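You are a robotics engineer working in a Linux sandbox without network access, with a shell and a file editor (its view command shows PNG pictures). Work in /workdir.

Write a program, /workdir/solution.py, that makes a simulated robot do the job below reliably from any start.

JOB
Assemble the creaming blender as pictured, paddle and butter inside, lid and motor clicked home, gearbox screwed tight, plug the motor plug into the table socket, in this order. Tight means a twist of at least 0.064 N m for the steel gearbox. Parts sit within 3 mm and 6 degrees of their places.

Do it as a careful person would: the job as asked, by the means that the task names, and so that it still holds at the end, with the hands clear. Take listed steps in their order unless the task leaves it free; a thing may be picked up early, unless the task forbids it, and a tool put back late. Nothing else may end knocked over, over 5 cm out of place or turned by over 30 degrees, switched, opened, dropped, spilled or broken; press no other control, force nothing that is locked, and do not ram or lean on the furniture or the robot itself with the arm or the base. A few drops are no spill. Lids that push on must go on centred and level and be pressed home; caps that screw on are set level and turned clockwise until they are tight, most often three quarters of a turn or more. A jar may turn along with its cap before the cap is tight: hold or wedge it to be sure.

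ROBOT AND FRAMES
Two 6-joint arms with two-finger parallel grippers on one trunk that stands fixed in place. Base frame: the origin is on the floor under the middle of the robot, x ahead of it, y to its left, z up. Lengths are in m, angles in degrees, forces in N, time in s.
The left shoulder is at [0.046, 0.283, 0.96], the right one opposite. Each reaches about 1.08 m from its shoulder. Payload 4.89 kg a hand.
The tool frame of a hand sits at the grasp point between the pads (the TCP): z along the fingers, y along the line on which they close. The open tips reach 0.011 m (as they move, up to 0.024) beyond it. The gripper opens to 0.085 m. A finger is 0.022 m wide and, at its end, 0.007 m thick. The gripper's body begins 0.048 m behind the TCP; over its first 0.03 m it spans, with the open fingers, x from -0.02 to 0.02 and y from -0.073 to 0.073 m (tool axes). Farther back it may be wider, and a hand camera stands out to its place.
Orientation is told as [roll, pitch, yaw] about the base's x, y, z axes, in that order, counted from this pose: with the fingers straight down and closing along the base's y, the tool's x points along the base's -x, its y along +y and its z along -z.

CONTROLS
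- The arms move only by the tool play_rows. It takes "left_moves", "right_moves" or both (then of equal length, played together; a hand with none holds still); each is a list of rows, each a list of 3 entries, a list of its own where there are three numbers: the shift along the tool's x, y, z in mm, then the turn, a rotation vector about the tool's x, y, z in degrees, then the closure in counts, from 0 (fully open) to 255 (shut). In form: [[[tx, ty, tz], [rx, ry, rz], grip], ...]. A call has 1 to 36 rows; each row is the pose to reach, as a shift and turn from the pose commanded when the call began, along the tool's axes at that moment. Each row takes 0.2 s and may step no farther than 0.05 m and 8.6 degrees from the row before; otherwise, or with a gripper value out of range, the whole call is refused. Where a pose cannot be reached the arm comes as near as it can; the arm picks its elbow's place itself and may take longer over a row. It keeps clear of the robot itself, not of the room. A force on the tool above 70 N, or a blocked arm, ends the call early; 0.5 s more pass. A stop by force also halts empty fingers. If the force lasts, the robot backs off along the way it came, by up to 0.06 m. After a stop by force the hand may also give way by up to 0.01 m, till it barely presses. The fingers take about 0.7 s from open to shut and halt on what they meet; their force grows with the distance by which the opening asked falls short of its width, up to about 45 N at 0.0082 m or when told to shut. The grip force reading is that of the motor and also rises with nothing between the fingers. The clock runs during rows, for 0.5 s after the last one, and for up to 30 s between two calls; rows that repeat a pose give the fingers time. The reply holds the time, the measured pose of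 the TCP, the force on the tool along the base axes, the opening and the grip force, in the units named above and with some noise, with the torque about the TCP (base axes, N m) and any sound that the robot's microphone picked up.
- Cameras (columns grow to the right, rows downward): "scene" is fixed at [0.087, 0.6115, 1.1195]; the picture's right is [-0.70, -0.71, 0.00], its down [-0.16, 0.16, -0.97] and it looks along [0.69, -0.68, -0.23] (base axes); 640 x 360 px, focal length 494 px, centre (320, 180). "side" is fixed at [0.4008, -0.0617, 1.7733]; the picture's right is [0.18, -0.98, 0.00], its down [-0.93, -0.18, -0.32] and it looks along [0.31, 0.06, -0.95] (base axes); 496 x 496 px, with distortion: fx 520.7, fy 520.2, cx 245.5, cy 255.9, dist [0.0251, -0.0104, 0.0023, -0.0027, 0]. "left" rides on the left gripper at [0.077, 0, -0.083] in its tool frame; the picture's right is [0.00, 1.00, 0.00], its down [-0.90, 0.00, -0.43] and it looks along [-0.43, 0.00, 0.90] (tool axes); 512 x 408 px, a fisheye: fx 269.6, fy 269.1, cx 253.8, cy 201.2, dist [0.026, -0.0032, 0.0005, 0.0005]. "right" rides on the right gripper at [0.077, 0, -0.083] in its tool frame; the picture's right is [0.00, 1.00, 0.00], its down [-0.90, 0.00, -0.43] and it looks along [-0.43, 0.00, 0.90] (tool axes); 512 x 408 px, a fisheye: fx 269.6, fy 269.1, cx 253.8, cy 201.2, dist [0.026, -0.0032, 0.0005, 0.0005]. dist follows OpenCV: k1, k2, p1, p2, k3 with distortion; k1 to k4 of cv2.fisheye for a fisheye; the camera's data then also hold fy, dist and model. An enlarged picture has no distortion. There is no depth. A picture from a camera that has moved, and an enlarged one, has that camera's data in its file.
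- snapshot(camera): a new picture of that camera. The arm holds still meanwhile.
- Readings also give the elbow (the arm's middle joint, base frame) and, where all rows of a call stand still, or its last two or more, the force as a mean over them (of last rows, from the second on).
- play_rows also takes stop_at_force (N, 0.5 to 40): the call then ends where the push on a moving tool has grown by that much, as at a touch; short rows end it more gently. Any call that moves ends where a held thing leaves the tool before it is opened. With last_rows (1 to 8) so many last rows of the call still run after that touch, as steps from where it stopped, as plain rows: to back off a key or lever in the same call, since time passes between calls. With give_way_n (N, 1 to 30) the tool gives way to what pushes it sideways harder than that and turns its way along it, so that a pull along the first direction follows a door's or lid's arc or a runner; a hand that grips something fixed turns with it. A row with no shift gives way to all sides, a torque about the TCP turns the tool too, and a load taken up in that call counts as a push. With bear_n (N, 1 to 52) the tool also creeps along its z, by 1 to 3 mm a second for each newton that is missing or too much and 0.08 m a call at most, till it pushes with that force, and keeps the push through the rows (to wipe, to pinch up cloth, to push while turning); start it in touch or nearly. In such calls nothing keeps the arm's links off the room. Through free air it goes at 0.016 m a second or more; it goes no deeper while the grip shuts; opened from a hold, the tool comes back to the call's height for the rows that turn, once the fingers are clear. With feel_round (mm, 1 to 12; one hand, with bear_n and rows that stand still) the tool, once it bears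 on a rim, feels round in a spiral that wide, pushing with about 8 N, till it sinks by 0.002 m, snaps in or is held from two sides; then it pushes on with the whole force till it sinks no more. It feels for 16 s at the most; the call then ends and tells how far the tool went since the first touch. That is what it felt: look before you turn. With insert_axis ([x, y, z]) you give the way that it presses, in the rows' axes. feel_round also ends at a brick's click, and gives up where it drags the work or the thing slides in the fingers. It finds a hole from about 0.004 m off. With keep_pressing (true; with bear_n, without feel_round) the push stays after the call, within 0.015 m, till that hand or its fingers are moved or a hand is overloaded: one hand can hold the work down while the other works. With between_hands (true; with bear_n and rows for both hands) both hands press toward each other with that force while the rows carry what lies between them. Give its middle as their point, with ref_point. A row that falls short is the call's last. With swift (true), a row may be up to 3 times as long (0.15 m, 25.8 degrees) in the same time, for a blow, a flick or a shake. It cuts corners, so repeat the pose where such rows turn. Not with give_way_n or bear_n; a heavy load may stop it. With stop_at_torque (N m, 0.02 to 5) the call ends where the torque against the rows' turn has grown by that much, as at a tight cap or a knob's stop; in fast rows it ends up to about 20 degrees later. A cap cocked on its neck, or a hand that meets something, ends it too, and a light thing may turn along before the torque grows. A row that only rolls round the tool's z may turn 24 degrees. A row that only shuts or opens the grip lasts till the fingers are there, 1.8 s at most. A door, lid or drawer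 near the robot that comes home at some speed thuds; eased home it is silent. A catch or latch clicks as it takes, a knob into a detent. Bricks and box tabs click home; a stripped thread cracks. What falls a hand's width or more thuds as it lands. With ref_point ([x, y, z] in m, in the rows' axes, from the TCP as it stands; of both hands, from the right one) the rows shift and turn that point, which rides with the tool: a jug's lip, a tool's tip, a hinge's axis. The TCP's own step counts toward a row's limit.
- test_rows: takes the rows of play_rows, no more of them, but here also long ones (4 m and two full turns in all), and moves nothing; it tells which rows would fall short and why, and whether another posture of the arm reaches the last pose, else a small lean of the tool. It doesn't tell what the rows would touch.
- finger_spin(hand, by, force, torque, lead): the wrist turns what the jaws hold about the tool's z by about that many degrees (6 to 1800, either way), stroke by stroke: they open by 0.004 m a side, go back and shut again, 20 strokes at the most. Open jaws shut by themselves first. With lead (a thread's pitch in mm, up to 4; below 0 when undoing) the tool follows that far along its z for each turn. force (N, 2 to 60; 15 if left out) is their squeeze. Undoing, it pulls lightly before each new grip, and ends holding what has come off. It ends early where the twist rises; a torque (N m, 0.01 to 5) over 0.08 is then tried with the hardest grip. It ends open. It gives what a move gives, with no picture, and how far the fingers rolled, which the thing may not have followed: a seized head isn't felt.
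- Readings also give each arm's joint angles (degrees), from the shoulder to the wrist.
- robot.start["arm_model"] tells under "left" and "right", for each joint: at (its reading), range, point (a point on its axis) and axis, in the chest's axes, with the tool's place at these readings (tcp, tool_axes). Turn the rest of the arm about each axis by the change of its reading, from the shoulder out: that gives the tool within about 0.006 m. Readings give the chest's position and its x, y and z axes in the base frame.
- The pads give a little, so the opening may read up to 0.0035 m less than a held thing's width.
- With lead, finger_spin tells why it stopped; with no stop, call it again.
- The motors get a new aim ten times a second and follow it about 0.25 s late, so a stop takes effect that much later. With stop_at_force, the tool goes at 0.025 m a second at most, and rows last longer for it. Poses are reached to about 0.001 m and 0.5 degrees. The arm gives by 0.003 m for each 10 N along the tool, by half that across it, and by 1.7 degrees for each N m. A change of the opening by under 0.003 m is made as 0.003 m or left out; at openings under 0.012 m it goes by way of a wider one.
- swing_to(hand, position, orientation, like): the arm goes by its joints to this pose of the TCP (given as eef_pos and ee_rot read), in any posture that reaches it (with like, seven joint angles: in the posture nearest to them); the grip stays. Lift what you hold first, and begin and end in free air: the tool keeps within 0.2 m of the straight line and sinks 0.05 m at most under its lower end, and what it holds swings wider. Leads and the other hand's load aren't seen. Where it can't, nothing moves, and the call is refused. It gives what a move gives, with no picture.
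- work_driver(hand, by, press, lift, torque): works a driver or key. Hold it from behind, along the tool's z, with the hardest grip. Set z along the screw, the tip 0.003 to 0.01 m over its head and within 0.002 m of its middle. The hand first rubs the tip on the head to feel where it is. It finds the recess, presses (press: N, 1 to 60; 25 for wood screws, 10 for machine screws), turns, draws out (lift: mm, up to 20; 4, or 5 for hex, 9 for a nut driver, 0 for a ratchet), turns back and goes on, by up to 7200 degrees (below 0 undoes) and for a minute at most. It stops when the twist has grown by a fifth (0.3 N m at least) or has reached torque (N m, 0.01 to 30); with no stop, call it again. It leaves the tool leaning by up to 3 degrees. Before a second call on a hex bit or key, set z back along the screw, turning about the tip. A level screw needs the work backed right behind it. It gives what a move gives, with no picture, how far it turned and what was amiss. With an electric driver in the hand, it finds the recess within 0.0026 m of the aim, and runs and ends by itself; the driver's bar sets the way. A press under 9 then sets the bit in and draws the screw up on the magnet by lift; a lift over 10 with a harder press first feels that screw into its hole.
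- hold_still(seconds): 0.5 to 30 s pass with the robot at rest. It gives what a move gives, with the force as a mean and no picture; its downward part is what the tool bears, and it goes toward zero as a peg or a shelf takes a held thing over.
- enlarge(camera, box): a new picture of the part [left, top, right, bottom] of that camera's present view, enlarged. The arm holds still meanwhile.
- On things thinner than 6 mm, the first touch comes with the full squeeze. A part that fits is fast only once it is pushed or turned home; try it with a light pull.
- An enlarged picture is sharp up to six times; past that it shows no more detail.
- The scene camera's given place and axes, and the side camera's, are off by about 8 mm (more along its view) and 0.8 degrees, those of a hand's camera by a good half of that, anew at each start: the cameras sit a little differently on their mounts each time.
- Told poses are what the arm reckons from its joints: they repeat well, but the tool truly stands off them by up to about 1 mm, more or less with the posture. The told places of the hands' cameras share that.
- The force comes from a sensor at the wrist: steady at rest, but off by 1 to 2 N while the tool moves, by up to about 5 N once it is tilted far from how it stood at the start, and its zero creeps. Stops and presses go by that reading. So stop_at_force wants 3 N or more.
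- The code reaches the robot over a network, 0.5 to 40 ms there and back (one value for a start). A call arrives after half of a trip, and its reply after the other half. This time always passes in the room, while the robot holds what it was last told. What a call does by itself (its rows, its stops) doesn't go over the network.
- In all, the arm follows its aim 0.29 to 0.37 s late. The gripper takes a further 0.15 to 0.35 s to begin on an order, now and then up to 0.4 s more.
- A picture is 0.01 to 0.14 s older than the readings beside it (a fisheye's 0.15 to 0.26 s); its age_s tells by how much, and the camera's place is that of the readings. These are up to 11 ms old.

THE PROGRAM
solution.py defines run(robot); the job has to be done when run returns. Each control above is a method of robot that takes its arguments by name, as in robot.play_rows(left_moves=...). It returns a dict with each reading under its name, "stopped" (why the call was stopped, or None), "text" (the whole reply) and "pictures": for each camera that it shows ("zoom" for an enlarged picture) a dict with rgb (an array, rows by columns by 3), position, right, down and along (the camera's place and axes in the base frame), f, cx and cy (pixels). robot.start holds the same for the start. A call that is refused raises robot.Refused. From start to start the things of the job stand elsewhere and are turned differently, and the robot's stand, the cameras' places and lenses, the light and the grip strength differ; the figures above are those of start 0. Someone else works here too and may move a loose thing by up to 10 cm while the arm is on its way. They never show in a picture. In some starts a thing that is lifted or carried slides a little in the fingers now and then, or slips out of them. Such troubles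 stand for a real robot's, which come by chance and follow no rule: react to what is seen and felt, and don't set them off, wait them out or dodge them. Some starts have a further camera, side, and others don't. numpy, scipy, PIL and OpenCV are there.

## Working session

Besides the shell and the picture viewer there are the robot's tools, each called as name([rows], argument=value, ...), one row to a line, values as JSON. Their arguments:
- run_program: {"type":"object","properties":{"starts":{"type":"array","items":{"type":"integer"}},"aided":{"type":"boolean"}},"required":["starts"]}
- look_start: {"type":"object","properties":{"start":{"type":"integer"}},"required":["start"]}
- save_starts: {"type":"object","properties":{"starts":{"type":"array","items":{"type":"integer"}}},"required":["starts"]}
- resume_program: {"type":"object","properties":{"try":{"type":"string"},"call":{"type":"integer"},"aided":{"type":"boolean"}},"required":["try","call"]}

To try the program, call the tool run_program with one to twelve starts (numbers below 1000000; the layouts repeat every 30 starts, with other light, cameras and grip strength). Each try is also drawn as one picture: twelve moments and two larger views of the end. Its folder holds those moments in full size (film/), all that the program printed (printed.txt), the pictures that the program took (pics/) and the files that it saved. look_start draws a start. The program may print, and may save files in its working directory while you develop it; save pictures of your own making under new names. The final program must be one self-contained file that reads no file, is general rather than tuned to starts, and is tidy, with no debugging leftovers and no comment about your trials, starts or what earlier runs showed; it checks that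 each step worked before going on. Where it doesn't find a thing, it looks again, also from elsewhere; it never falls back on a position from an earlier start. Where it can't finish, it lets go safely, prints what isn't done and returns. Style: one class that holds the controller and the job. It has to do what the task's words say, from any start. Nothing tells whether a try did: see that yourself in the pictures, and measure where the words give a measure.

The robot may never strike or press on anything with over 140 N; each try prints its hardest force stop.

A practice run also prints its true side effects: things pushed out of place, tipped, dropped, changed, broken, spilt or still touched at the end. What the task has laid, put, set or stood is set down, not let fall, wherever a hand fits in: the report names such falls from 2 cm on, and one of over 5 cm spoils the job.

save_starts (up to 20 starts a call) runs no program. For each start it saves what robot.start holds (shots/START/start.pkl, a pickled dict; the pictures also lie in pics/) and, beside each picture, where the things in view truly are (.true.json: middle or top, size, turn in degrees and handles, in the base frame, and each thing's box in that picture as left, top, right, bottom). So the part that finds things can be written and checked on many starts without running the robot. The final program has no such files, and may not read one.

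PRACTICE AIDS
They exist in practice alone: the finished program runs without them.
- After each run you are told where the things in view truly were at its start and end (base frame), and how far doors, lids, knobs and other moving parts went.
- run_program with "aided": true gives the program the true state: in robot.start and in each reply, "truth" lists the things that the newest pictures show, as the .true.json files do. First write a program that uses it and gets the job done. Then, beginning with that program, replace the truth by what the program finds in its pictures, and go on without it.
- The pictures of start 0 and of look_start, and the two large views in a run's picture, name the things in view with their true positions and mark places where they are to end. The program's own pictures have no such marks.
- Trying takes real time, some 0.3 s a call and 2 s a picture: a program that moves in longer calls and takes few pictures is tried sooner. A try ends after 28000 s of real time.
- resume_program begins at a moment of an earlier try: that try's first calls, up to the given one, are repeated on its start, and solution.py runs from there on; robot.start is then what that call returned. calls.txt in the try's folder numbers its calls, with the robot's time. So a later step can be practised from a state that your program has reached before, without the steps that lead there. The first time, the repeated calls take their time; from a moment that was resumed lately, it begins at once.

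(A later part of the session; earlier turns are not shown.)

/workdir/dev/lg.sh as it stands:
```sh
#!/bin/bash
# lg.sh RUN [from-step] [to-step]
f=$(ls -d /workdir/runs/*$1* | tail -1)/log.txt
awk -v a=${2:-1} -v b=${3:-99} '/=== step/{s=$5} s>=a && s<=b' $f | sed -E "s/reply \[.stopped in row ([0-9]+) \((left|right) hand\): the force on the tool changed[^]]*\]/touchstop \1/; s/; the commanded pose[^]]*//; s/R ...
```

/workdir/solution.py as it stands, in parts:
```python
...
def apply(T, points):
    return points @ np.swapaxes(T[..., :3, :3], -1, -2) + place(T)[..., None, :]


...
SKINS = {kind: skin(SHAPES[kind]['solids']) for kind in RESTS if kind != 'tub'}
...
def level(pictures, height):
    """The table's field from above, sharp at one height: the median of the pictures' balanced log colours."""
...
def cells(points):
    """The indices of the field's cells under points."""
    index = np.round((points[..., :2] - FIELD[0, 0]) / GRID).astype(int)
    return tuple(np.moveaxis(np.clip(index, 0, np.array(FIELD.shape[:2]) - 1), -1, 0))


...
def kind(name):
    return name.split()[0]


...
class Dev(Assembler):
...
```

run_program(starts=[75,76,77,78,79,80,81,82], aided=true)

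```text
start 75: the program ran to its end; ended at 428 s after 203 calls; force stops 0; side effects: none; picture: runs/015_start75/film.png
truly, at the start (base frame, m): round creaming tub middle [0.705, 0.042, 0.782], turned -87.0 degrees; creaming paddle middle [0.687, 0.309, 0.786], turned -173.0 degrees; butter cube middle [0.685, 0.216, 0.757], turned -82.0 degrees; butter cube middle [0.688, 0.162, 0.757], turned -91.0 degrees; creaming tub lid middle [0.902, 0.192, 0.757], turned -76.0 degrees; steel gearbox middle [0.731, -0.11, 0.763], turned -57.0 degrees; blender motor middle [0.988, -0.017, 0.765], turned 164.0 degrees; motor plug middle [0.697, -0.18, 0.749], turned -90.0 degrees; table socket middle [0.846, -0.245, 0.784], turned -90.0 degrees; butter plate middle [0.687, 0.189, 0.744], turned -87.0 degrees; brownie middle [0.73, 0.38, 0.752], turned -96.0 degrees
truly, at the end (base frame, m): round creaming tub middle [0.692, 0.045, 0.782], turned -95.0 degrees; creaming paddle middle [0.691, 0.045, 0.792], turned 153.0 degrees; butter cube middle [0.681, 0.02, 0.759], turned -117.0 degrees; butter cube middle [0.704, 0.069, 0.759], turned 64.0 degrees; creaming tub lid middle [0.692, 0.045, 0.832], turned -95.0 degrees; steel gearbox middle [0.692, 0.045, 0.852], turned 114.0 degrees; blender motor middle [0.692, 0.045, 0.954], turned -149.0 degrees; motor plug middle [0.827, -0.245, 0.784], turned -90.0 degrees; table socket middle [0.846, -0.245, 0.784], turned -90.0 degrees; pink cake box right front ear middle [0.661, 0.551, 0.741], turned to -0.0 degrees (shut 90.0, open 0.0); brownie middle [0.73, 0.38, 0.752], turned -96.0 degrees; pink cake box right inner wall middle [0.733, 0.474, 0.741], turned to 0.0 degrees (shut 90.0, open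 0.0); pink cake box right wall top middle [0.733, 0.505, 0.741], turned to -0.0 degrees (shut 90.0, open 0.0); pink cake box right outer wall middle [0.733, 0.537, 0.741], turned to -0.0 degrees (shut 90.0, open 0.0)
truly, parts that move: pink cake box right inner wall turns from 90 (shut) to 0 (open) degrees: 0 at the start, 0 to 0 on the way, 0 at the end; pink cake box right wall top turns from 90 (shut) to 0 (open) degrees: -0 at the start, -0 to -0 on the way, -0 at the end; pink cake box right outer wall turns from 90 (shut) to 0 (open) degrees: -0 at the start, -0 to -0 on the way, -0 at the end; pink cake box right front ear turns from 90 (shut) to 0 (open) degrees: -0 at the start, -0 to -0 on the way, -0 at the end; pink cake box right back ear turns from 90 (shut) to 0 (open) degrees: 0 at the start, 0 to 0 on the way, 0 at the end; pink cake box right lid wing turns from 90 (shut) to 0 (open) degrees: 0 at the start, 0 to 0 on the way, 0 at the end
Could not set the gearbox on: the gearbox did not stay in its place.
The blender is assembled and plugged in.

start 76: the program ran to its end; ended at 346 s after 168 calls; force stops 0; side effects: none; picture: runs/015_start76/film.png
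truly, at the start (base frame, m): round creaming tub middle [0.81, 0.02, 0.782], turned -90.0 degrees; creaming paddle middle [0.846, 0.209, 0.786], turned -93.0 degrees; butter cube middle [0.67, 0.256, 0.757], turned -66.0 degrees; butter cube middle [0.688, 0.205, 0.757], turned -75.0 degrees; creaming tub lid middle [0.957, 0.194, 0.757], turned -13.0 degrees; steel gearbox middle [0.681, 0.014, 0.763], turned -78.0 degrees; blender motor middle [0.744, -0.133, 0.765], turned -75.0 degrees; motor plug middle [0.749, -0.251, 0.749], turned -111.0 degrees; table socket middle [0.846, -0.245, 0.784], turned -90.0 degrees; butter plate middle [0.679, 0.231, 0.744], turned -71.0 degrees; motor cord middle [0.831, -0.249, 0.752]; brownie middle [0.73, 0.38, 0.752], turned -96.0 degrees; motor holder middle [0.91, -0.13, 0.75], turned -90.0 degrees; pink cake box right inner wall middle [0.733, 0.474, 0.741], turned to 0.0 degrees (shut 90.0, open 0.0)
truly, at the end (base frame, m): round creaming tub middle [0.81, 0.021, 0.782], turned -92.0 degrees; creaming paddle middle [0.81, 0.021, 0.792], turned -111.0 degrees; butter cube middle [0.835, 0.011, 0.759], turned -22.0 degrees; butter cube middle [0.786, 0.031, 0.759], turned 70.0 degrees; creaming tub lid middle [0.81, 0.021, 0.832], turned -26.0 degrees; steel gearbox middle [0.81, 0.021, 0.852], turned 88.0 degrees; blender motor middle [0.81, 0.021, 0.954], turned -149.0 degrees; motor plug middle [0.828, -0.245, 0.784], turned -90.0 degrees; table socket middle [0.846, -0.245, 0.784], turned -90.0 degrees; pink cake box right front ear middle [0.661, 0.551, 0.741], turned to -0.0 degrees (shut 90.0, open 0.0); brownie middle [0.73, 0.38, 0.752], turned -96.0 degrees; pink cake box right inner wall middle [0.733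, 0.474, 0.741], turned to 0.0 degrees (shut 90.0, open 0.0); pink cake box right wall top middle [0.733, 0.505, 0.741], turned to -0.0 degrees (shut 90.0, open 0.0); butter plate middle [0.679, 0.231, 0.744], turned -71.0 degrees; pink cake box right outer wall middle [0.733, 0.537, 0.741], turned to -0.0 degrees (shut 90.0, open 0.0)
truly, parts that move: pink cake box right inner wall turns from 90 (shut) to 0 (open) degrees: 0 at the start, 0 to 0 on the way, 0 at the end; pink cake box right wall top turns from 90 (shut) to 0 (open) degrees: -0 at the start, -0 to -0 on the way, -0 at the end; pink cake box right outer wall turns from 90 (shut) to 0 (open) degrees: -0 at the start, -0 to -0 on the way, -0 at the end; pink cake box right front ear turns from 90 (shut) to 0 (open) degrees: -0 at the start, -0 to -0 on the way, -0 at the end; pink cake box right back ear turns from 90 (shut) to 0 (open) degrees: 0 at the start, 0 to 0 on the way, 0 at the end; pink cake box right lid wing turns from 90 (shut) to 0 (open) degrees: 0 at the start, 0 to 0 on the way, 0 at the end
The blender is assembled and plugged in.

start 77: the program ran to its end; ended at 516 s after 253 calls; force stops 0; side effects: none; picture: runs/015_start77/film.png
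truly, at the start (base frame, m): round creaming tub middle [0.902, 0.022, 0.782], turned -8.0 degrees; creaming paddle middle [0.651, -0.105, 0.786], turned -144.0 degrees; butter cube middle [0.664, 0.245, 0.757], turned -71.0 degrees; butter cube middle [0.678, 0.193, 0.757], turned -80.0 degrees; creaming tub lid middle [0.825, 0.232, 0.757], turned -19.0 degrees; steel gearbox middle [0.756, -0.065, 0.763], turned -172.0 degrees; blender motor middle [0.762, 0.034, 0.765], turned -35.0 degrees; motor plug middle [0.697, -0.18, 0.749], turned -90.0 degrees; table socket middle [0.846, -0.245, 0.784], turned -90.0 degrees; motor cord middle [0.803, -0.165, 0.766]; butter plate middle [0.671, 0.219, 0.744], turned -76.0 degrees; brownie middle [0.73, 0.38, 0.752], turned -96.0 degrees; motor holder middle [0.91, -0.13, 0.75], turned -90.0 degrees
truly, at the end (base frame, m): round creaming tub middle [0.941, 0.376, 0.782], turned 10.0 degrees; creaming paddle middle [0.941, 0.376, 0.792], turned -112.0 degrees; butter cube middle [0.967, 0.365, 0.759], turned -23.0 degrees; butter cube middle [0.916, 0.386, 0.759], turned 67.0 degrees; creaming tub lid middle [0.941, 0.376, 0.832], turned -14.0 degrees; steel gearbox middle [0.941, 0.376, 0.852], turned 43.0 degrees; blender motor middle [0.941, 0.376, 0.954], turned 179.0 degrees; motor plug middle [0.804, -0.261, 0.749], turned 40.0 degrees; table socket middle [0.846, -0.245, 0.784], turned -90.0 degrees; pink cake box right front ear middle [0.661, 0.551, 0.741], turned to -0.0 degrees (shut 90.0, open 0.0); brownie middle [0.73, 0.38, 0.752], turned -96.0 degrees; pink cake box right inner wall middle [0.733, 0.474, 0.741], turned to 0.0 degrees (shut 90.0, open 0.0); pink cake box right wall top middle [0.733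, 0.505, 0.741], turned to -0.0 degrees (shut 90.0, open 0.0); butter plate middle [0.671, 0.219, 0.744], turned -76.0 degrees; pink cake box right outer wall middle [0.733, 0.537, 0.741], turned to -0.0 degrees (shut 90.0, open 0.0)
truly, parts that move: pink cake box right inner wall turns from 90 (shut) to 0 (open) degrees: 0 at the start, 0 to 0 on the way, 0 at the end; pink cake box right wall top turns from 90 (shut) to 0 (open) degrees: -0 at the start, -0 to -0 on the way, -0 at the end; pink cake box right outer wall turns from 90 (shut) to 0 (open) degrees: -0 at the start, -0 to -0 on the way, -0 at the end; pink cake box right front ear turns from 90 (shut) to 0 (open) degrees: -0 at the start, -0 to -0 on the way, -0 at the end; pink cake box right lid wing turns from 90 (shut) to 0 (open) degrees: 0 at the start, 0 to 0 on the way, 0 at the end; pink cake box right back ear turns from 90 (shut) to 0 (open) degrees: 0 at the start, 0 to 0 on the way, 0 at the end; pink cake box lid turns from 90 (shut) to 0 (open) degrees: -0 at the start, -0 to -0 on the way, -0 at the end; pink cake box tuck flap turns from 90 (shut) to 0 (open) degrees: -0 at the start, -0 to -0 on the way, -0 at the end
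Could not plug the motor in: no grip on the plug is within reach.
Could not plug the motor in: no grip on the plug is within reach.
Could not plug the motor in: no grip on the plug is within reach.
Could not plug the motor in: no grip on the plug is within reach.
Could not plug the motor in: no grip on the plug is within reach.
Not done: plug the motor in

start 78: the program ran to its end; ended at 398 s after 205 calls; force stops 0; side effects: none; picture: runs/015_start78/film.png
truly, at the start (base frame, m): round creaming tub middle [0.868, 0.073, 0.782], turned -176.0 degrees; creaming paddle middle [0.773, 0.274, 0.786], turned 90.0 degrees; butter cube middle [0.65, 0.188, 0.757], turned -57.0 degrees; butter cube middle [0.676, 0.141, 0.757], turned -66.0 degrees; creaming tub lid middle [0.918, 0.276, 0.757], turned 125.0 degrees; steel gearbox middle [0.995, -0.018, 0.763], turned -65.0 degrees; blender motor middle [0.672, -0.035, 0.766], turned -124.0 degrees; motor plug middle [0.71, -0.266, 0.749], turned -88.0 degrees; table socket middle [0.846, -0.245, 0.784], turned -90.0 degrees; butter plate middle [0.663, 0.165, 0.744], turned -62.0 degrees; brownie middle [0.73, 0.38, 0.752], turned -96.0 degrees
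truly, at the end (base frame, m): round creaming tub middle [0.865, 0.077, 0.782], turned -178.0 degrees; creaming paddle middle [0.865, 0.077, 0.792], turned 78.0 degrees; butter cube middle [0.892, 0.071, 0.759], turned -14.0 degrees; butter cube middle [0.84, 0.083, 0.759], turned -104.0 degrees; creaming tub lid middle [0.865, 0.077, 0.832], turned 110.0 degrees; steel gearbox middle [0.865, 0.077, 0.852], turned 106.0 degrees; blender motor middle [0.865, 0.077, 0.954], turned -133.0 degrees; motor plug middle [0.827, -0.245, 0.784], turned -90.0 degrees; table socket middle [0.846, -0.245, 0.784], turned -90.0 degrees; pink cake box right front ear middle [0.661, 0.551, 0.741], turned to -0.0 degrees (shut 90.0, open 0.0); brownie middle [0.73, 0.38, 0.752], turned -96.0 degrees; pink cake box right inner wall middle [0.733, 0.474, 0.741], turned to 0.0 degrees (shut 90.0, open 0.0); pink cake box right wall top middle [0.733, 0.505, 0.741], turned to -0.0 degrees (shut 90.0, open 0.0); pink cake box right outer wall middle [0.733, 0.537, 0.741], turned to -0.0 degrees (shut 90.0, open 0.0)
truly, parts that move: pink cake box right inner wall turns from 90 (shut) to 0 (open) degrees: 0 at the start, 0 to 0 on the way, 0 at the end; pink cake box right wall top turns from 90 (shut) to 0 (open) degrees: -0 at the start, -0 to -0 on the way, -0 at the end; pink cake box right outer wall turns from 90 (shut) to 0 (open) degrees: -0 at the start, -0 to -0 on the way, -0 at the end; pink cake box right front ear turns from 90 (shut) to 0 (open) degrees: -0 at the start, -0 to -0 on the way, -0 at the end; pink cake box right back ear turns from 90 (shut) to 0 (open) degrees: 0 at the start, 0 to 0 on the way, 0 at the end; pink cake box right lid wing turns from 90 (shut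) to 0 (open) degrees: 0 at the start, 0 to 0 on the way, 0 at the end
Could not set the gearbox on: the gearbox lies askew in the fingers.
Could not set the gearbox on: the gearbox slipped out of the fingers.
The blender is assembled and plugged in.

start 79: the program ran to its end; ended at 426 s after 210 calls; force stops 0; side effects: none; picture: runs/015_start79/film.png
truly, at the start (base frame, m): round creaming tub middle [0.776, 0.02, 0.782], turned 88.0 degrees; creaming paddle middle [0.902, 0.329, 0.786], turned -178.0 degrees; butter cube middle [0.644, 0.244, 0.757], turned -73.0 degrees; butter cube middle [0.655, 0.191, 0.757], turned -82.0 degrees; creaming tub lid middle [0.945, 0.185, 0.757], turned -90.0 degrees; steel gearbox middle [0.655, -0.005, 0.763], turned -135.0 degrees; blender motor middle [0.8, 0.151, 0.766], turned -140.0 degrees; motor plug middle [0.697, -0.18, 0.749], turned -90.0 degrees; table socket middle [0.846, -0.245, 0.784], turned -90.0 degrees; brownie middle [0.73, 0.38, 0.752], turned -96.0 degrees; butter plate middle [0.65, 0.218, 0.744], turned -78.0 degrees; pink cake box right inner wall middle [0.733, 0.474, 0.741], turned to 0.0 degrees (shut 90.0, open 0.0); pink cake box right wall top middle [0.733, 0.505, 0.741], turned to -0.0 degrees (shut 90.0, open 0.0); pink cake box right outer wall middle [0.733, 0.537, 0.741], turned to -0.0 degrees (shut 90.0, open 0.0); pink cake box right front ear middle [0.661, 0.551, 0.741], turned to -0.0 degrees (shut 90.0, open 0.0); pink cake box right back ear middle [0.804, 0.551, 0.741], turned to 0.0 degrees (shut 90.0, open 0.0)
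truly, at the end (base frame, m): round creaming tub middle [0.769, 0.021, 0.782], turned 92.0 degrees; creaming paddle middle [0.769, 0.021, 0.792], turned 164.0 degrees; butter cube middle [0.76, -0.006, 0.759], turned -108.0 degrees; butter cube middle [0.777, 0.047, 0.759], turned -16.0 degrees; creaming tub lid middle [0.769, 0.021, 0.832], turned -96.0 degrees; steel gearbox middle [0.769, 0.021, 0.852], turned 29.0 degrees; blender motor middle [0.769, 0.021, 0.954], turned 161.0 degrees; motor plug middle [0.827, -0.245, 0.784], turned -90.0 degrees; table socket middle [0.846, -0.245, 0.784], turned -90.0 degrees; pink cake box right front ear middle [0.661, 0.551, 0.741], turned to -0.0 degrees (shut 90.0, open 0.0); brownie middle [0.73, 0.38, 0.752], turned -96.0 degrees; pink cake box right inner wall middle [0.733, 0.474, 0.741], turned to 0.0 degrees (shut 90.0, open 0.0); butter plate middle [0.65, 0.218, 0.744], turned -78.0 degrees; pink cake box right wall top middle [0.733, 0.505, 0.741], turned to -0.0 degrees (shut 90.0, open 0.0); pink cake box right outer wall middle [0.733, 0.537, 0.741], turned to -0.0 degrees (shut 90.0, open 0.0)
truly, parts that move: pink cake box right inner wall turns from 90 (shut) to 0 (open) degrees: 0 at the start, 0 to 0 on the way, 0 at the end; pink cake box right wall top turns from 90 (shut) to 0 (open) degrees: -0 at the start, -0 to -0 on the way, -0 at the end; pink cake box right outer wall turns from 90 (shut) to 0 (open) degrees: -0 at the start, -0 to -0 on the way, -0 at the end; pink cake box right front ear turns from 90 (shut) to 0 (open) degrees: -0 at the start, -0 to -0 on the way, -0 at the end; pink cake box right back ear turns from 90 (shut) to 0 (open) degrees: 0 at the start, 0 to 0 on the way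, 0 at the end; pink cake box right lid wing turns from 90 (shut) to 0 (open) degrees: 0 at the start, 0 to 0 on the way, 0 at the end
Could not click the motor in: the motor cannot be brought to its place in this grip.
Could not click the motor in: the motor cannot be brought to its place in this grip.
The blender is assembled and plugged in.

start 80: the program ran to its end; ended at 434 s after 205 calls; force stops 0; side effects: none; picture: runs/015_start80/film.png
truly, at the start (base frame, m): round creaming tub middle [0.81, 0.096, 0.782], turned 91.0 degrees; creaming paddle middle [0.957, 0.103, 0.786], turned 144.0 degrees; butter cube middle [0.661, 0.333, 0.757], turned -79.0 degrees; butter cube middle [0.667, 0.28, 0.757], turned -88.0 degrees; creaming tub lid middle [0.883, 0.402, 0.757], turned 179.0 degrees; steel gearbox middle [1.004, -0.024, 0.763], turned 174.0 degrees; blender motor middle [0.821, 0.235, 0.766], turned -136.0 degrees; motor plug middle [0.697, -0.08, 0.749], turned -90.0 degrees; table socket middle [0.846, -0.145, 0.784], turned -90.0 degrees; butter plate middle [0.664, 0.306, 0.744], turned -84.0 degrees; brownie middle [0.73, 0.48, 0.752], turned -96.0 degrees; pink cake box right inner wall middle [0.733, 0.574, 0.741], turned to 0.0 degrees (shut 90.0, open 0.0); pink cake box right wall top middle [0.733, 0.605, 0.741], turned to -0.0 degrees (shut 90.0, open 0.0); motor cord middle [0.803, -0.008, 0.779]; pink cake box right front ear middle [0.661, 0.651, 0.741], turned to -0.0 degrees (shut 90.0, open 0.0); pink cake box right outer wall middle [0.733, 0.637, 0.741], turned to -0.0 degrees (shut 90.0, open 0.0)
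truly, at the end (base frame, m): round creaming tub middle [0.812, 0.097, 0.782], turned 87.0 degrees; creaming paddle middle [0.813, 0.097, 0.792], turned 136.0 degrees; butter cube middle [0.795, 0.078, 0.759], turned 135.0 degrees; butter cube middle [0.832, 0.118, 0.759], turned -135.0 degrees; creaming tub lid middle [0.812, 0.097, 0.832], turned 153.0 degrees; steel gearbox middle [0.812, 0.097, 0.852], turned -28.0 degrees; blender motor middle [0.812, 0.097, 0.954], turned 67.0 degrees; motor plug middle [0.827, -0.145, 0.784], turned -90.0 degrees; table socket middle [0.846, -0.145, 0.784], turned -90.0 degrees; butter plate middle [0.664, 0.306, 0.744], turned -84.0 degrees; brownie middle [0.73, 0.48, 0.752], turned -96.0 degrees
truly, parts that move: pink cake box right inner wall turns from 90 (shut) to 0 (open) degrees: 0 at the start, 0 to 0 on the way, 0 at the end; pink cake box right wall top turns from 90 (shut) to 0 (open) degrees: -0 at the start, -0 to -0 on the way, -0 at the end; pink cake box right front ear turns from 90 (shut) to 0 (open) degrees: -0 at the start, -0 to -0 on the way, -0 at the end; pink cake box right outer wall turns from 90 (shut) to 0 (open) degrees: -0 at the start, -0 to -0 on the way, -0 at the end; pink cake box right back ear turns from 90 (shut) to 0 (open) degrees: 0 at the start, 0 to 0 on the way, 0 at the end; pink cake box right lid wing turns from 90 (shut) to 0 (open) degrees: 0 at the start, 0 to 0 on the way, 0 at the end
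The blender is assembled and plugged in.

start 81: the program crashed; ended at 69 s after 27 calls; force stops 0; side effects: creaming tub is still touched; picture: runs/015_start81/film.png
truly, at the start (base frame, m): round creaming tub middle [0.932, 0.03, 0.782], turned 14.0 degrees; creaming paddle middle [0.65, 0.054, 0.786], turned -22.0 degrees; butter cube middle [0.66, 0.239, 0.757], turned -99.0 degrees; butter cube middle [0.646, 0.186, 0.757], turned -108.0 degrees; creaming tub lid middle [0.903, 0.194, 0.757], turned -95.0 degrees; steel gearbox middle [0.752, 0.067, 0.763], turned 159.0 degrees; blender motor middle [0.768, -0.117, 0.765], turned -163.0 degrees; motor plug middle [0.757, -0.244, 0.749], turned -90.0 degrees; table socket middle [0.846, -0.245, 0.784], turned -90.0 degrees; butter plate middle [0.653, 0.213, 0.744], turned -104.0 degrees; brownie middle [0.73, 0.38, 0.752], turned -96.0 degrees
truly, at the end (base frame, m): round creaming tub middle [0.861, 0.057, 0.823], turned -25.0 degrees; creaming paddle middle [0.65, 0.054, 0.786], turned -22.0 degrees; butter cube middle [0.66, 0.239, 0.757], turned -99.0 degrees; butter cube middle [0.646, 0.186, 0.757], turned -108.0 degrees; creaming tub lid middle [0.903, 0.194, 0.757], turned -95.0 degrees; steel gearbox middle [0.752, 0.067, 0.763], turned 159.0 degrees; blender motor middle [0.768, -0.117, 0.765], turned -163.0 degrees; motor plug middle [0.757, -0.244, 0.749], turned -90.0 degrees; table socket middle [0.846, -0.245, 0.784], turned -90.0 degrees; butter plate middle [0.653, 0.213, 0.744], turned -104.0 degrees; motor holder middle [0.91, -0.13, 0.75], turned -90.0 degrees; brownie middle [0.73, 0.38, 0.752], turned -96.0 degrees; creaming blender leaflet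 middle [1.135, -0.026, 0.873], turned -92.0 degrees; pink cake box right inner wall middle [0.733, 0.474, 0.741], turned to 0.0 degrees (shut 90.0, open 0.0); motor cord middle [0.805, -0.276, 0.751]; pink cake box right wall top middle [0.733, 0.505, 0.741], turned to -0.0 degrees (shut 90.0, open 0.0)
truly, parts that move: pink cake box right inner wall turns from 90 (shut) to 0 (open) degrees: 0 at the start, 0 to 0 on the way, 0 at the end; pink cake box right wall top turns from 90 (shut) to 0 (open) degrees: -0 at the start, -0 to -0 on the way, -0 at the end; pink cake box right outer wall turns from 90 (shut) to 0 (open) degrees: -0 at the start, -0 to -0 on the way, -0 at the end; pink cake box right front ear turns from 90 (shut) to 0 (open) degrees: -0 at the start, -0 to -0 on the way, -0 at the end
Traceback (most recent call last):
  File "solution.py", line 1501, in run
    try: d.do_job()
         ~~~~~~~~^^
  File "solution.py", line 1433, in do_job
    while steps and self.attempt(*steps[0]):
                    ~~~~~~~~~~~~^^^^^^^^^^^
  File "solution.py", line 1498, in attempt
    ok=super().attempt(label,logged); s.first_step+=1; return ok
  File "solution.py", line 1449, in attempt
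    step()
    ~~~~^^
  File "solution.py", line 1496, in logged
    try: step()
         ~~~~^^
  File "solution.py", line 1321, in make_room
    self.reach_into_tub()
    ~~~~~~~~~~~~~~~~~~~^^
  File "solution.py", line 1309, in reach_into_tub
    self.shift('tub', lambda T: np.where(slack(hand, T) > 0.025, 5 * gap(T, self.at['tub']), np.inf)
    ~~~~~~~~~~^^^^^^^^^^^^^^^^^^^^^^^^^^^^^^^^^^^^^^^^^^^^^^^^^^^^^^^^^^^^^^^^^^^^^^^^^^^^^^^^^^^^^^
  File "solution.py", line 1173, in shift
    self.set_down(goals, extra)
    ~~~~~~~~~~~~~^^^^^^^^^^^^^^
  File "solution.py", line 1136, in set_down
    self.measure_held()
    ~~~~~~~~~~~~~~~~~^^
  File "solution.py", line 1029, in measure_held
    fits = [fit(model, tool @ turn(Y, swing) @ self.in_hand, [picture], ((0.4 if soft else 3) * k, 0.7, 3 * k, 1, 3 * k, 1),
            ~~~^^^^^^^^^^^^^^^^^^^^^^^^^^^^^^^^^^^^^^^^^^^^^^^^^^^^^^^^^^^^^^^^^^^^^^^^^^^^^^^^^^^^^^^^^^^^^^^^^^^^^^^^^^^^^
  File "solution.py", line 453, in fit
    points, out, signs = outline(model, T, place(picture['eye']), count)
                         ~~~~~~~^^^^^^^^^^^^^^^^^^^^^^^^^^^^^^^^^^^^^^^^
  File "solution.py", line 414, in outline
    points, out, signs = map(np.concatenate, zip(*found))
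    ^^^^^^^^^^^^^^^^^^
ValueError: not enough values to unpack (expected 3, got 0)

start 82: the program ran to its end; ended at 372 s after 194 calls; force stops 0; side effects: none; picture: runs/015_start82/film.png
truly, at the start (base frame, m): round creaming tub middle [0.816, 0.028, 0.782], turned -87.0 degrees; creaming paddle middle [0.806, 0.231, 0.786], turned -53.0 degrees; butter cube middle [0.674, 0.262, 0.757], turned -82.0 degrees; butter cube middle [0.677, 0.208, 0.757], turned -91.0 degrees; creaming tub lid middle [0.949, 0.223, 0.757], turned -73.0 degrees; steel gearbox middle [0.671, 0.031, 0.763], turned -107.0 degrees; blender motor middle [1.003, -0.017, 0.766], turned 169.0 degrees; motor plug middle [0.711, -0.188, 0.749], turned -86.0 degrees; table socket middle [0.846, -0.245, 0.784], turned -90.0 degrees; butter plate middle [0.675, 0.235, 0.744], turned -87.0 degrees; brownie middle [0.73, 0.38, 0.752], turned -96.0 degrees
truly, at the end (base frame, m): round creaming tub middle [0.817, 0.026, 0.782], turned -89.0 degrees; creaming paddle middle [0.817, 0.026, 0.792], turned -72.0 degrees; butter cube middle [0.791, 0.017, 0.759], turned -162.0 degrees; butter cube middle [0.844, 0.034, 0.759], turned -71.0 degrees; creaming tub lid middle [0.817, 0.026, 0.832], turned -86.0 degrees; steel gearbox middle [0.817, 0.026, 0.852], turned 80.0 degrees; blender motor middle [1.003, -0.017, 0.766], turned 169.0 degrees; motor plug middle [0.711, -0.188, 0.749], turned -86.0 degrees; table socket middle [0.846, -0.245, 0.784], turned -90.0 degrees; pink cake box right front ear middle [0.661, 0.551, 0.741], turned to -0.0 degrees (shut 90.0, open 0.0); brownie middle [0.73, 0.38, 0.752], turned -96.0 degrees; pink cake box right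 inner wall middle [0.733, 0.474, 0.741], turned to 0.0 degrees (shut 90.0, open 0.0); butter plate middle [0.675, 0.235, 0.744], turned -87.0 degrees; pink cake box right wall top middle [0.733, 0.505, 0.741], turned to -0.0 degrees (shut 90.0, open 0.0); pink cake box right outer wall middle [0.733, 0.537, 0.741], turned to -0.0 degrees (shut 90.0, open 0.0)
truly, parts that move: pink cake box right inner wall turns from 90 (shut) to 0 (open) degrees: 0 at the start, 0 to 0 on the way, 0 at the end; pink cake box right wall top turns from 90 (shut) to 0 (open) degrees: -0 at the start, -0 to -0 on the way, -0 at the end; pink cake box right outer wall turns from 90 (shut) to 0 (open) degrees: -0 at the start, -0 to -0 on the way, -0 at the end; pink cake box right front ear turns from 90 (shut) to 0 (open) degrees: -0 at the start, -0 to -0 on the way, -0 at the end; pink cake box right back ear turns from 90 (shut) to 0 (open) degrees: 0 at the start, 0 to 0 on the way, 0 at the end; pink cake box right lid wing turns from 90 (shut) to 0 (open) degrees: 0 at the start, 0 to 0 on the way, 0 at the end
Could not click the motor in: no grip on the motor is within reach.
Could not click the motor in: no grip on the motor is within reach.
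Could not click the motor in: no grip on the motor is within reach.
Could not click the motor in: no grip on the motor is within reach.
Could not click the motor in: no grip on the motor is within reach.
Not done: click the motor in; plug the motor in
```

```bash
cd /workdir; echo == 75; dev/lg.sh 015_start75 6 6; echo == 77; dev/lg.sh 015_start77 1 3;  dev/lg.sh 015_start77 8 9 | head -50; echo == 79; dev/lg.sh 015_start79 8 8; echo == 82; dev/lg.sh 015_start82 8 8 | head -20
```

```text
== 75
#92 === step 6 set the gearbox on
#92 grip gearbox 1.27 ('left', ([29., 63., 48., 110., 90., 99.]), 0)
#94 measure gearbox q 0.73 moved [-0.2 2.1 0.6] [0 0 -0.] ERR [-0.3 1.8 -0.9] tilt 0.0/0
#97 grasp gearbox 0.0524 33.9
#98 lifted [-0.7, 0.0, -1.5] [0.0, -0.1, -0.02] [0.01 0 1. ]
#100 measure lid q 0.67 moved [-1.1 1.3 -0.3] [0. 0. 0.] ERR [-0.1 1.7 -1.4] tilt 0.0/0
#102 held gearbox q 0.66 moved [0.3 1.1 0.5] [0.2 0.1 0 ] ERR [-0.3 1.2 -0.7] tilt 0.3/0
#105 touchstop 15 [-0.3, -0.5, 0.3]
#105 touch gearbox 3.9
#109 measure gearbox q 0.14 moved [0.7 -0.6 0.7] [0. 0. 0.] ERR [10.6 -0.9 -0.7] tilt 0.0/0
#112 detect gearbox 10 [0.53 0.24 0.24 0.22] 4 0
#112 !!! ('the gearbox did not stay in its place')
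#131 survey 12
#131 detect lid 20 [0.24 0.16 0.16 0.16] 0 0
#131 detect socket 20 [0.39 0.22 0.21 0.15] 0 0
#131 detect holder 4 [0.44 0.2 0.16 0.16] 0 0
#131 detect gearbox 15 [0.47 0.33 0.32 0.31] 4 0
#131 detect motor 6 [0.53 0.33 0.27 0.27] 1 92
#131 detect plug 2 [0.6 0.45] 0 0
#131 grip gearbox 2.2 ('left', ([21., 37., 84., 131., 94., 21.]), 10)
#133 measure gearbox q 0.73 moved [0.8 0.2 1. ] [0 0. 0.] ERR [1.4 -0.4 0 ] tilt 0.0/0
#136 grasp gearbox 0.0524 33.4
#137 lifted [0.2, 0.0, -1.0] [0.0, 0.04, -0.01] [0 0. 1.]
#139 measure lid q 0.64 moved [-9.2 0. 0.7] [0. 0. 0.] ERR [0.7 -0.3 -0.7] tilt 0.0/0
#141 held gearbox q 0.62 moved [0.7 0.2 0.1] [-0.3 0.5 0.1] ERR [0.7 0.1 -0.7] tilt 0.6/0
#144 touchstop 16 [-0.5, -0.3, 1.9]
#144 touch gearbox 3.6
#148 measure gearbox q 0.70 moved [-0.3 -0.3 0.1] [0 0. -0.] ERR [0.4 -0.5 -0.6] tilt 0.0/0
== 77
#19 === step 1 make room
#19 grip tub 3.92 ('left', ([14., 67., 31., 98., 90., 34.]), 0)
#21 measure tub q 0.67 moved [0.8 0. 0.6] [0 0 -0.] ERR [-0.1 -0.9 -0.1] tilt 0.0/0
#24 grasp tub 0.0035 31.6
#25 lifted [-0.2, 0.3, -2.7] [0.11, 0.02, -0.01] [0 0. 1.]
#27 held tub q 0.50 moved [-0.3 0.8 0.5] [-0.4 0.2 0. ] ERR [0.5 -0.1 -0.3] tilt 0.5/0
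#30 touchstop 8 [-0.6, 0.5, -2.6]
#32 === step 2 fit the paddle
#32 grip paddle 0.91 ('left', ([32., 51., 66., 117., 90., -2.]), 0)
#34 measure paddle q 0.55 moved [1.1 0.2 0.4] [0. 0. -0.1] ERR [0.7 0.4 -1. ] tilt 0.0/0
#37 grasp paddle 0.0156 36.0
#38 lifted [-0.3, 0.0, -0.6] [0.01, -0.05, 0.02] [0.01 0. 1. ]
#40 measure tub q 0.84 moved [0.1 -0.3 -0.1] [0 0 -0.] ERR [0.8 -0.2 -0.2] tilt 0.2/0
#42 held paddle q 0.58 moved [-0.1 0.1 0.6] [-0.4 0.6 0. ] ERR [0.3 0 -1.8] tilt 0.8/1
#42 measure tub q 0.80 moved [0.1 0.3 0 ] [0 0 -0.] ERR [0.9 0.1 -0.2] tilt 0.2/0
#45 touch paddle -1.0
#49 measure paddle q 0.58 moved [-0.7 0.3 0.6] [0 0. 0.1] ERR [-0.8 0.3 -0.1] tilt 0.2/0
#49 === step 3 add the first butter cube
#49 grip butter 1 1.72 ('left', ([3., 35., 102., 136., 90., -68.]), 0)
#51 measure butter 1 q 0.80 moved [0.5 0.3 1.2] [0. 0. 1.] ERR [0.5 0.1 0.1] tilt 0.0/0
#55 grasp butter 1 0.0255 1.2
#56 lifted [0.3, -0.1, -0.3] [0.02, 0.05, 0.0] [0 0 1.]
#58 measure paddle q 0.56 moved [-0.3 0.2 0.2] [0 0. -0.] ERR [-0.4 0.2 -0.5] tilt 0.2/0
#60 held butter 1 q 0.80 moved [-0.1 -0.1 0.6] [-0.1 3.1 -0.1] ERR [0.6 -0.4 -1. ] tilt 3.2/0
#60 measure paddle q 0.62 moved [-0.4 0.1 -0.1] [0 0. 0.1] ERR [-0.8 0.3 -0.6] tilt 0.2/0
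#62 held butter 1 q 0.80 moved [-0.4 0.2 -0.3] [-0.2 -0.1 0.1] ERR [1. 0.1 -0.8] tilt 0.3/3
#62 measure paddle q 0.59 moved [0.5 0.1 0.3] [0 0. -0.1] ERR [-0.3 0.4 -0.2] tilt 0.2/0
#65 touch butter 1 2.2
#69 measure butter 1 q 0.68 moved [1.2 -0.4 0.5] [0 0. -0.8] ERR [0.2 -0.5 0.2] tilt 0.2/0
#136 === step 8 click the motor in
#136 grip motor 0.2 ('left', ([12., 62., 50., 93., 64., 52.]), 32)
#138 measure motor q 0.82 moved [-3.6 5.9 1. ] [-0.3 0.4 -7.5] ERR [0.6 0.3 -0.6] tilt 92.5/92
#141 grasp motor 0.0524 35.6
#142 lifted [0.2, -0.5, -5.0] [0.02, 0.08, -0.06] [0.8 0.6 -0.05]
#144 measure gearbox q 0.70 moved [1.2 -0.1 -0.4] [0 0. 0.] ERR [-0.4 -0.7 -0.6] tilt 0.2/0
#146 held motor q 0.64 moved [0.8 0.1 3.3] [-0.2 -0.1 0.3] ERR [2. 0.5 -0.8] tilt 0.5/0
#146 measure gearbox q 0.55 moved [1.6 0.7 -0.2] [0 0 -0.] ERR [1.2 0. -0.8] tilt 0.2/0
#148 touchstop 18 [-1.6, 2.6, -2.5]
#148 touch motor 0.5
#149 reply ['heard: snap'] [-0.1, 3.1, 20.5]
#149 press 26 -0.8 True
#153 measure motor q 0.65 moved [-0.8 0.1 0.9] [0.1 0.3 0 ] ERR [0.6 -0.1 0.1] tilt 0.4/0
#153 === step 9 plug the motor in
#153 grip plug 2.52 ('right', ([11., 39., 108., 167., 94., 10.]), 20)
#156 measure plug q 0.01 moved [-0.1 -0.9 0 ] [-0.4 0.1 0.9] ERR [-107.3 79.9 0.1] tilt 0.4/90
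#159 detect plug 40 [0.34 0.26 0.25 0.24] 4 0
#178 survey 12
#178 detect gearbox 20 [0.22 0.22 0.21 0.2 ] 1 0
#178 detect socket 4 [0.43 0.09 0.05 0.04] 0 0
#178 detect holder 5 [0.4 0.21 0.2 0.17] 0 0
#178 detect plug 2 [0.59 0.46] 0 0
#178 grip plug inf None
#178 !!! ('no grip on the plug is within reach')
#197 survey 12
#197 detect gearbox 20 [0.27 0.24 0.22 0.21] 1 0
#197 detect socket 5 [0.41 0.1 0.08 0.07] 0 0
#197 detect holder 5 [0.39 0.22 0.19 0.19] 0 0
#197 detect plug 2 [0.6 0.48] 0 0
#197 grip plug inf None
#197 !!! ('no grip on the plug is within reach')
#215 survey 11
#215 detect gearbox 20 [0.25 0.23 0.23 0.22] 9 0
#215 detect socket 20 [0.37 0.22 0.19 0.12] 0 0
#215 detect holder 20 [0.37 0.21 0.21 0.19] 0 0
#215 detect plug 2 [0.56 0.42] 0 0
#215 grip plug inf None
#215 !!! ('no grip on the plug is within reach')
#234 survey 12
#234 detect gearbox 20 [0.22 0.21 0.21 0.21] 2 0
#234 detect socket 4 [0.42 0.09 0.05 0.04] 0 0
#234 detect holder 5 [0.4 0.19 0.17 0.16] 0 0
#234 detect plug 2 [0.58 0.46] 0 0
#234 grip plug inf None
#234 !!! ('no grip on the plug is within reach')
#253 survey 12
#253 detect gearbox 20 [0.27 0.23 0.21 0.21] 1 0
#253 detect socket 5 [0.41 0.1 0.09 0.08] 0 0
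#253 detect holder 5 [0.39 0.22 0.2 0.19] 0 0
#253 detect plug 2 [0.61 0.47] 0 0
== 79
#121 === step 8 click the motor in
#121 grip motor 1.09 ('left', ([11., 61., 50., 95., 94., -55.]), 16)
#123 measure motor q 0.80 moved [0.4 -0.1 0.3] [0.3 0.2 0. ] ERR [1.6 -0.6 -1.3] tilt 92.4/92
#126 grasp motor 0.0525 43.9
#127 lifted [1.7, 1.2, -4.9] [0.21, 0.01, 0.15] [0.41 -0.91 -0.04]
#129 measure gearbox q 0.69 moved [-8. 0.7 -0.2] [0 0 0.] ERR [1. 0.3 -1.2] tilt 0.0/0
#131 held motor q 0.62 moved [2.2 0.1 12.7] [0. 25.8 1.1] ERR [3.2 -0.1 -1.8] tilt 25.5/24
#131 measure gearbox q 0.48 moved [-0.3 0.1 0.6] [0. 0. -0.] ERR [0.7 0.4 -0.7] tilt 0.0/0
#131 !!! ('the motor cannot be brought to its place in this grip')
#133 held motor q 0.59 moved [-1. 0.1 -1.3] [0 -0.5 0.4] ERR [0.9 -0.2 -1.3] tilt 91.4/90
#136 touchstop 8 [0.1, -0.6, -2.1]
#157 survey 12
#157 detect gearbox 2 [0.53 0.23] 0 0
#157 detect socket 4 [0.45 0.08 0.04 0.04] 0 0
#157 detect holder 4 [0.45 0.2 0.2 0.19] 0 0
#157 detect motor 4 [0.59 0.23 0.15 0.07] 1 92
#157 detect plug 2 [0.69 0.5 ] 0 0
#157 grip motor 1.13 ('left', ([10., 62., 47., 94., 94., -53.]), 16)
#159 measure motor q 0.83 moved [0.5 -0.2 0.2] [0.4 0.2 0 ] ERR [1.5 -0.8 -1.2] tilt 92.4/92
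#162 grasp motor 0.0527 44.1
#163 lifted [0.7, -0.8, -4.0] [0.12, 0.05, -0.01] [0.45 -0.89 -0.04]
#165 measure gearbox q 0.71 moved [-0.8 0.1 -0.4] [0. 0. 0.] ERR [0.6 0.5 -1. ] tilt 0.0/0
#167 held motor q 0.58 moved [0.8 0.2 2.3] [-0.1 0.8 0.6] ERR [1.3 0.8 -0.5] tilt 0.7/1
#167 measure gearbox q 0.49 moved [-0.3 0. 0.4] [0. 0. 0.] ERR [0.3 0.5 -0.6] tilt 0.0/0
#169 held motor q 0.58 moved [-0.3 0.1 0.1] [0 0.2 0 ] ERR [1.4 0.6 -0.5] tilt 0.4/1
#169 measure gearbox q 0.52 moved [1.3 -0.2 -0.5] [0. 0. -0.] ERR [1.6 0.3 -1.1] tilt 0.0/0
#171 touchstop 12 [-1.1, 2.8, -5.0]
#171 touch motor 11.5
#174 measure gearbox q 0.64 moved [-0.9 0.1 0.3] [0. 0 0.] ERR [0.7 0.4 -0.8] tilt 0.0/0
#176 held motor q 0.57 moved [0.5 -0.2 -0.3] [0 0. 0.] ERR [1.7 0.4 -0.6] tilt 0.1/1
#176 measure gearbox q 0.52 moved [0.1 -0.1 -0.2] [0 0. 0.] ERR [0.8 0.3 -1. ] tilt 0.0/0
#178 touchstop 17 [-1.0, 2.1, -2.8]
#178 touch motor 1.1
#179 reply ['heard: snap'] [0.0, 2.3, 21.2]
#179 press 26 -0.6 True
#183 measure motor q 0.54 moved [-0.2 0.6 0.6] [0 -0.3 0. ] ERR [0.6 0.8 -0.4] tilt 0.3/0
== 82
#118 === step 8 click the motor in
#118 grip motor inf None
#118 !!! ('no grip on the motor is within reach')
#137 survey 12
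#137 detect gearbox 1 [0.58] 0 0
#137 detect socket 4 [0.43 0.09 0.07 0.04] 0 0
#137 detect holder 4 [0.42 0.2 0.18 0.16] 0 0
#137 detect motor 4 [0.61 0.25 0.24 0.23] 1 92
#137 detect plug 2 [0.67 0.49] 0 0
#137 grip motor inf None
#137 !!! ('no grip on the motor is within reach')
#156 survey 12
#156 detect gearbox 1 [0.59] 0 0
#156 detect socket 4 [0.43 0.24 0.07 0.05] 0 0
#156 detect holder 5 [0.42 0.2 0.2 0.18] 0 0
#156 detect motor 4 [0.6 0.25 0.24 0.12] 1 92
#156 detect plug 2 [0.67 0.5 ] 0 0
#156 grip motor inf None
#156 !!! ('no grip on the motor is within reach')
#175 survey 12
```

View /workdir/runs/015_start77/film.png

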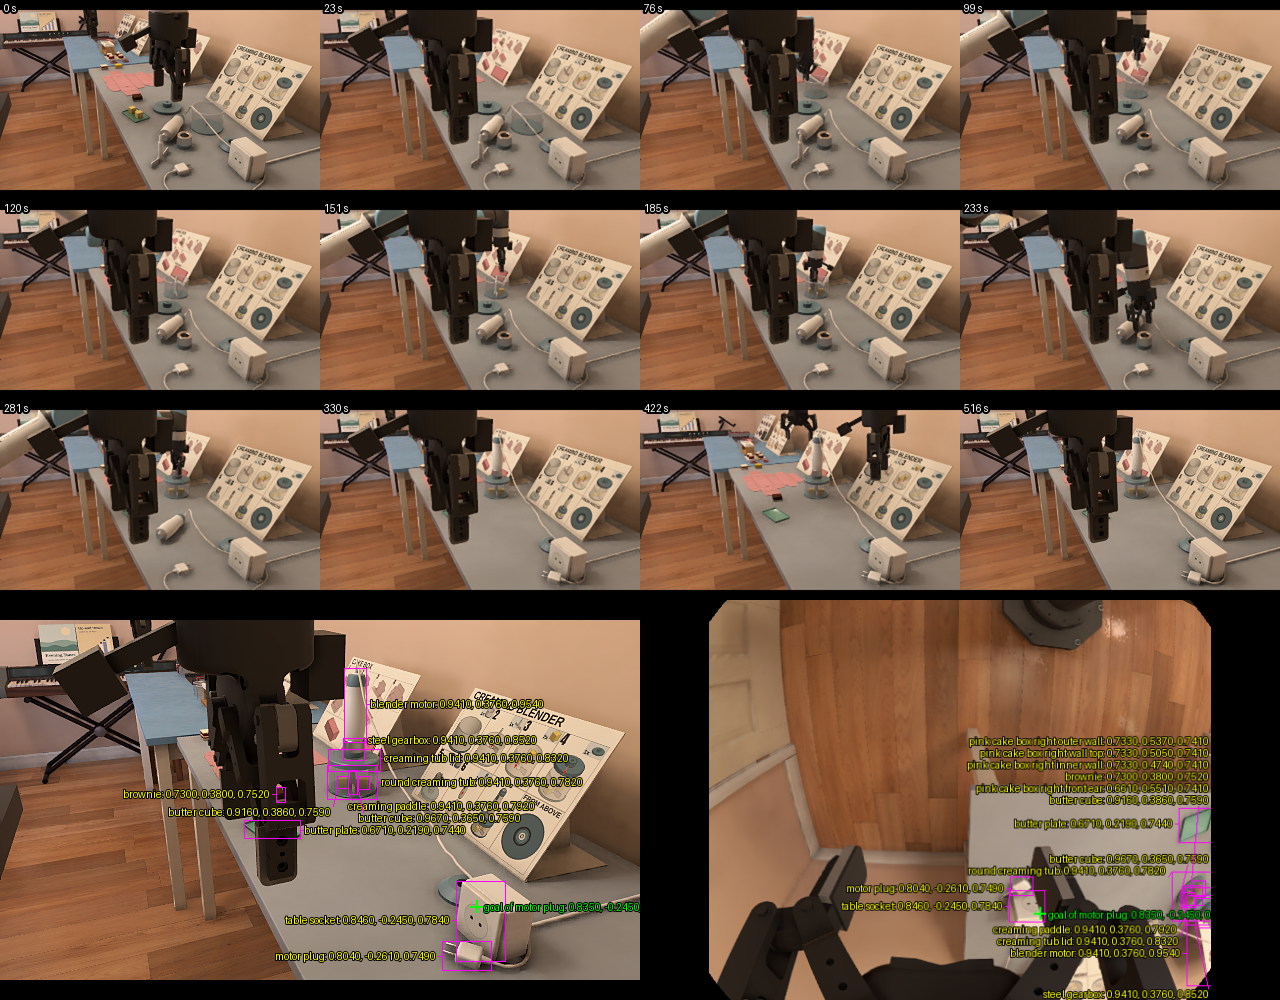

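```bash
cd /workdir; cat dev/t8.py; sed -n 100,112p runs/015_start75/calls.txt | cut -c1-250; ls runs/015_start75 runs/015_start75/film
```

```text
import sys; exec(open('/workdir/solution.py').read())
for s in sys.argv[1:]:
    P,st,start_=pickle.load(open(f'/tmp/cal{s}.pkl','rb'))
    class R: start=start_
    c=Dev(R); c.file=sys.stdout; c.__dict__.update(st); c.bare,c.extent=table_top(level(P,c.table+3*MM)); c.survey=lambda:P
    t=time.time()
    try: c.find_all()
    except RuntimeError as e: print(e)
    print(s,'table',c.table,'cord',c.cord_in_way,'%.1fs'%(time.time()-t))
    for n,T in c.at.items():
        p=apply(T,np.array([CENTRE[kind(n)]])*MM)[0]; tr=[t['centre'] for t in start_['truth'] if KEY.get(t['name'])==kind(n)]
        if tr: print(n,np.round(min(((p-x) for x in tr),key=np.linalg.norm)*1e3,1),end=' ')
    print(); im=np.dstack([c.bare*255,c.extent*128,c.bare*0]).astype(np.uint8); im[cells(c.walls)]=(0,0,255); cv2.imwrite(f'/tmp/m{s}.png',im[::-1,::-1])
100 208.8 s enlarge
101 210.6 s play_rows
102 210.6 s enlarge
103 212.3 s play_rows
104 213.8 s play_rows
105 217.2 s play_rows
106 218.9 s play_rows
107 220.6 s play_rows
108 222.0 s play_rows
109 222.0 s enlarge
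110 222.1 s snapshot
111 223.7 s play_rows
112 223.7 s snapshot
runs/015_start75:
calls.txt
film
film.png
log.txt
looks.pkl
pics
printed.txt
solution.py
state0.pkl
state1.pkl
state2.pkl
state3.pkl
state4.pkl
state5.pkl
state6.pkl
state7.pkl
state8.pkl
state9.pkl
survey1.pkl
survey2.pkl

runs/015_start75/film:
00_0s.png
01_23s.png
02_68s.png
03_87s.png
04_109s.png
05_139s.png
06_172s.png
07_209s.png
08_250s.png
09_315s.png
10_373s.png
11_428s.png
```

```bash
cd /workdir; cat > dev/st.py <<'E'
# st.py: helpers to load a saved state offline
import sys,glob; exec(open('/workdir/solution.py').read())
class Fake:
    Refused=ValueError
def load(run,step,survey=1):
    d=sorted(glob.glob('/workdir/runs/*'+run+'*'))[-1]; S=pickle.load(open(f'{d}/survey{survey}.pkl','rb'))
    r=Fake(); r.start=S['start']; a=Dev.__new__(Dev); a.file=sys.stdout; a.looks=[]; a.robot=r; a.reading=dict(r.start); a.clicked=False
    a.__dict__.update(pickle.load(open(f'{d}/state{step}.pkl','rb'))); a.pictures=S['pictures']
    if survey==1:
        for p in a.pictures: p['eye']=p['tool']@a.corrections[p['hand']]@a.cameras[p['hand']]
    return a
def draw(a,h=0.005,mask=True,extra=[]):
    t=level(a.pictures,a.table+h); im=np.clip(np.nan_to_num(np.exp(t))*120,0,255).astype(np.uint8)[...,::-1].copy()
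    if mask: im[a.bare]=(im[a.bare]*0.6+[0,60,0]).astype(np.uint8)
    im=cv2.resize(im,None,fx=2,fy=2)
    for P,c in [(a.walls,(0,0,255))]+[(apply(T,SKINS[kind(n)])[::9],(255,0,0)) for n,T in a.at.items() if mask]+[(e,(255,0,255)) for e in extra]:
        if len(P):
            i,j=cells(P); im[2*i,2*j]=c
    return np.ascontiguousarray(im[::-1,::-1])
E
cat > /tmp/x.py <<'E'
exec(open('/workdir/dev/st.py').read())
a=load('015_start77',1); b=load('015_start82',8)
cv2.imwrite('/tmp/a.png',np.vstack([draw(a)[40:600],draw(b)[:600]]))
E
python3 /tmp/x.py
```

```text
(no output)
```

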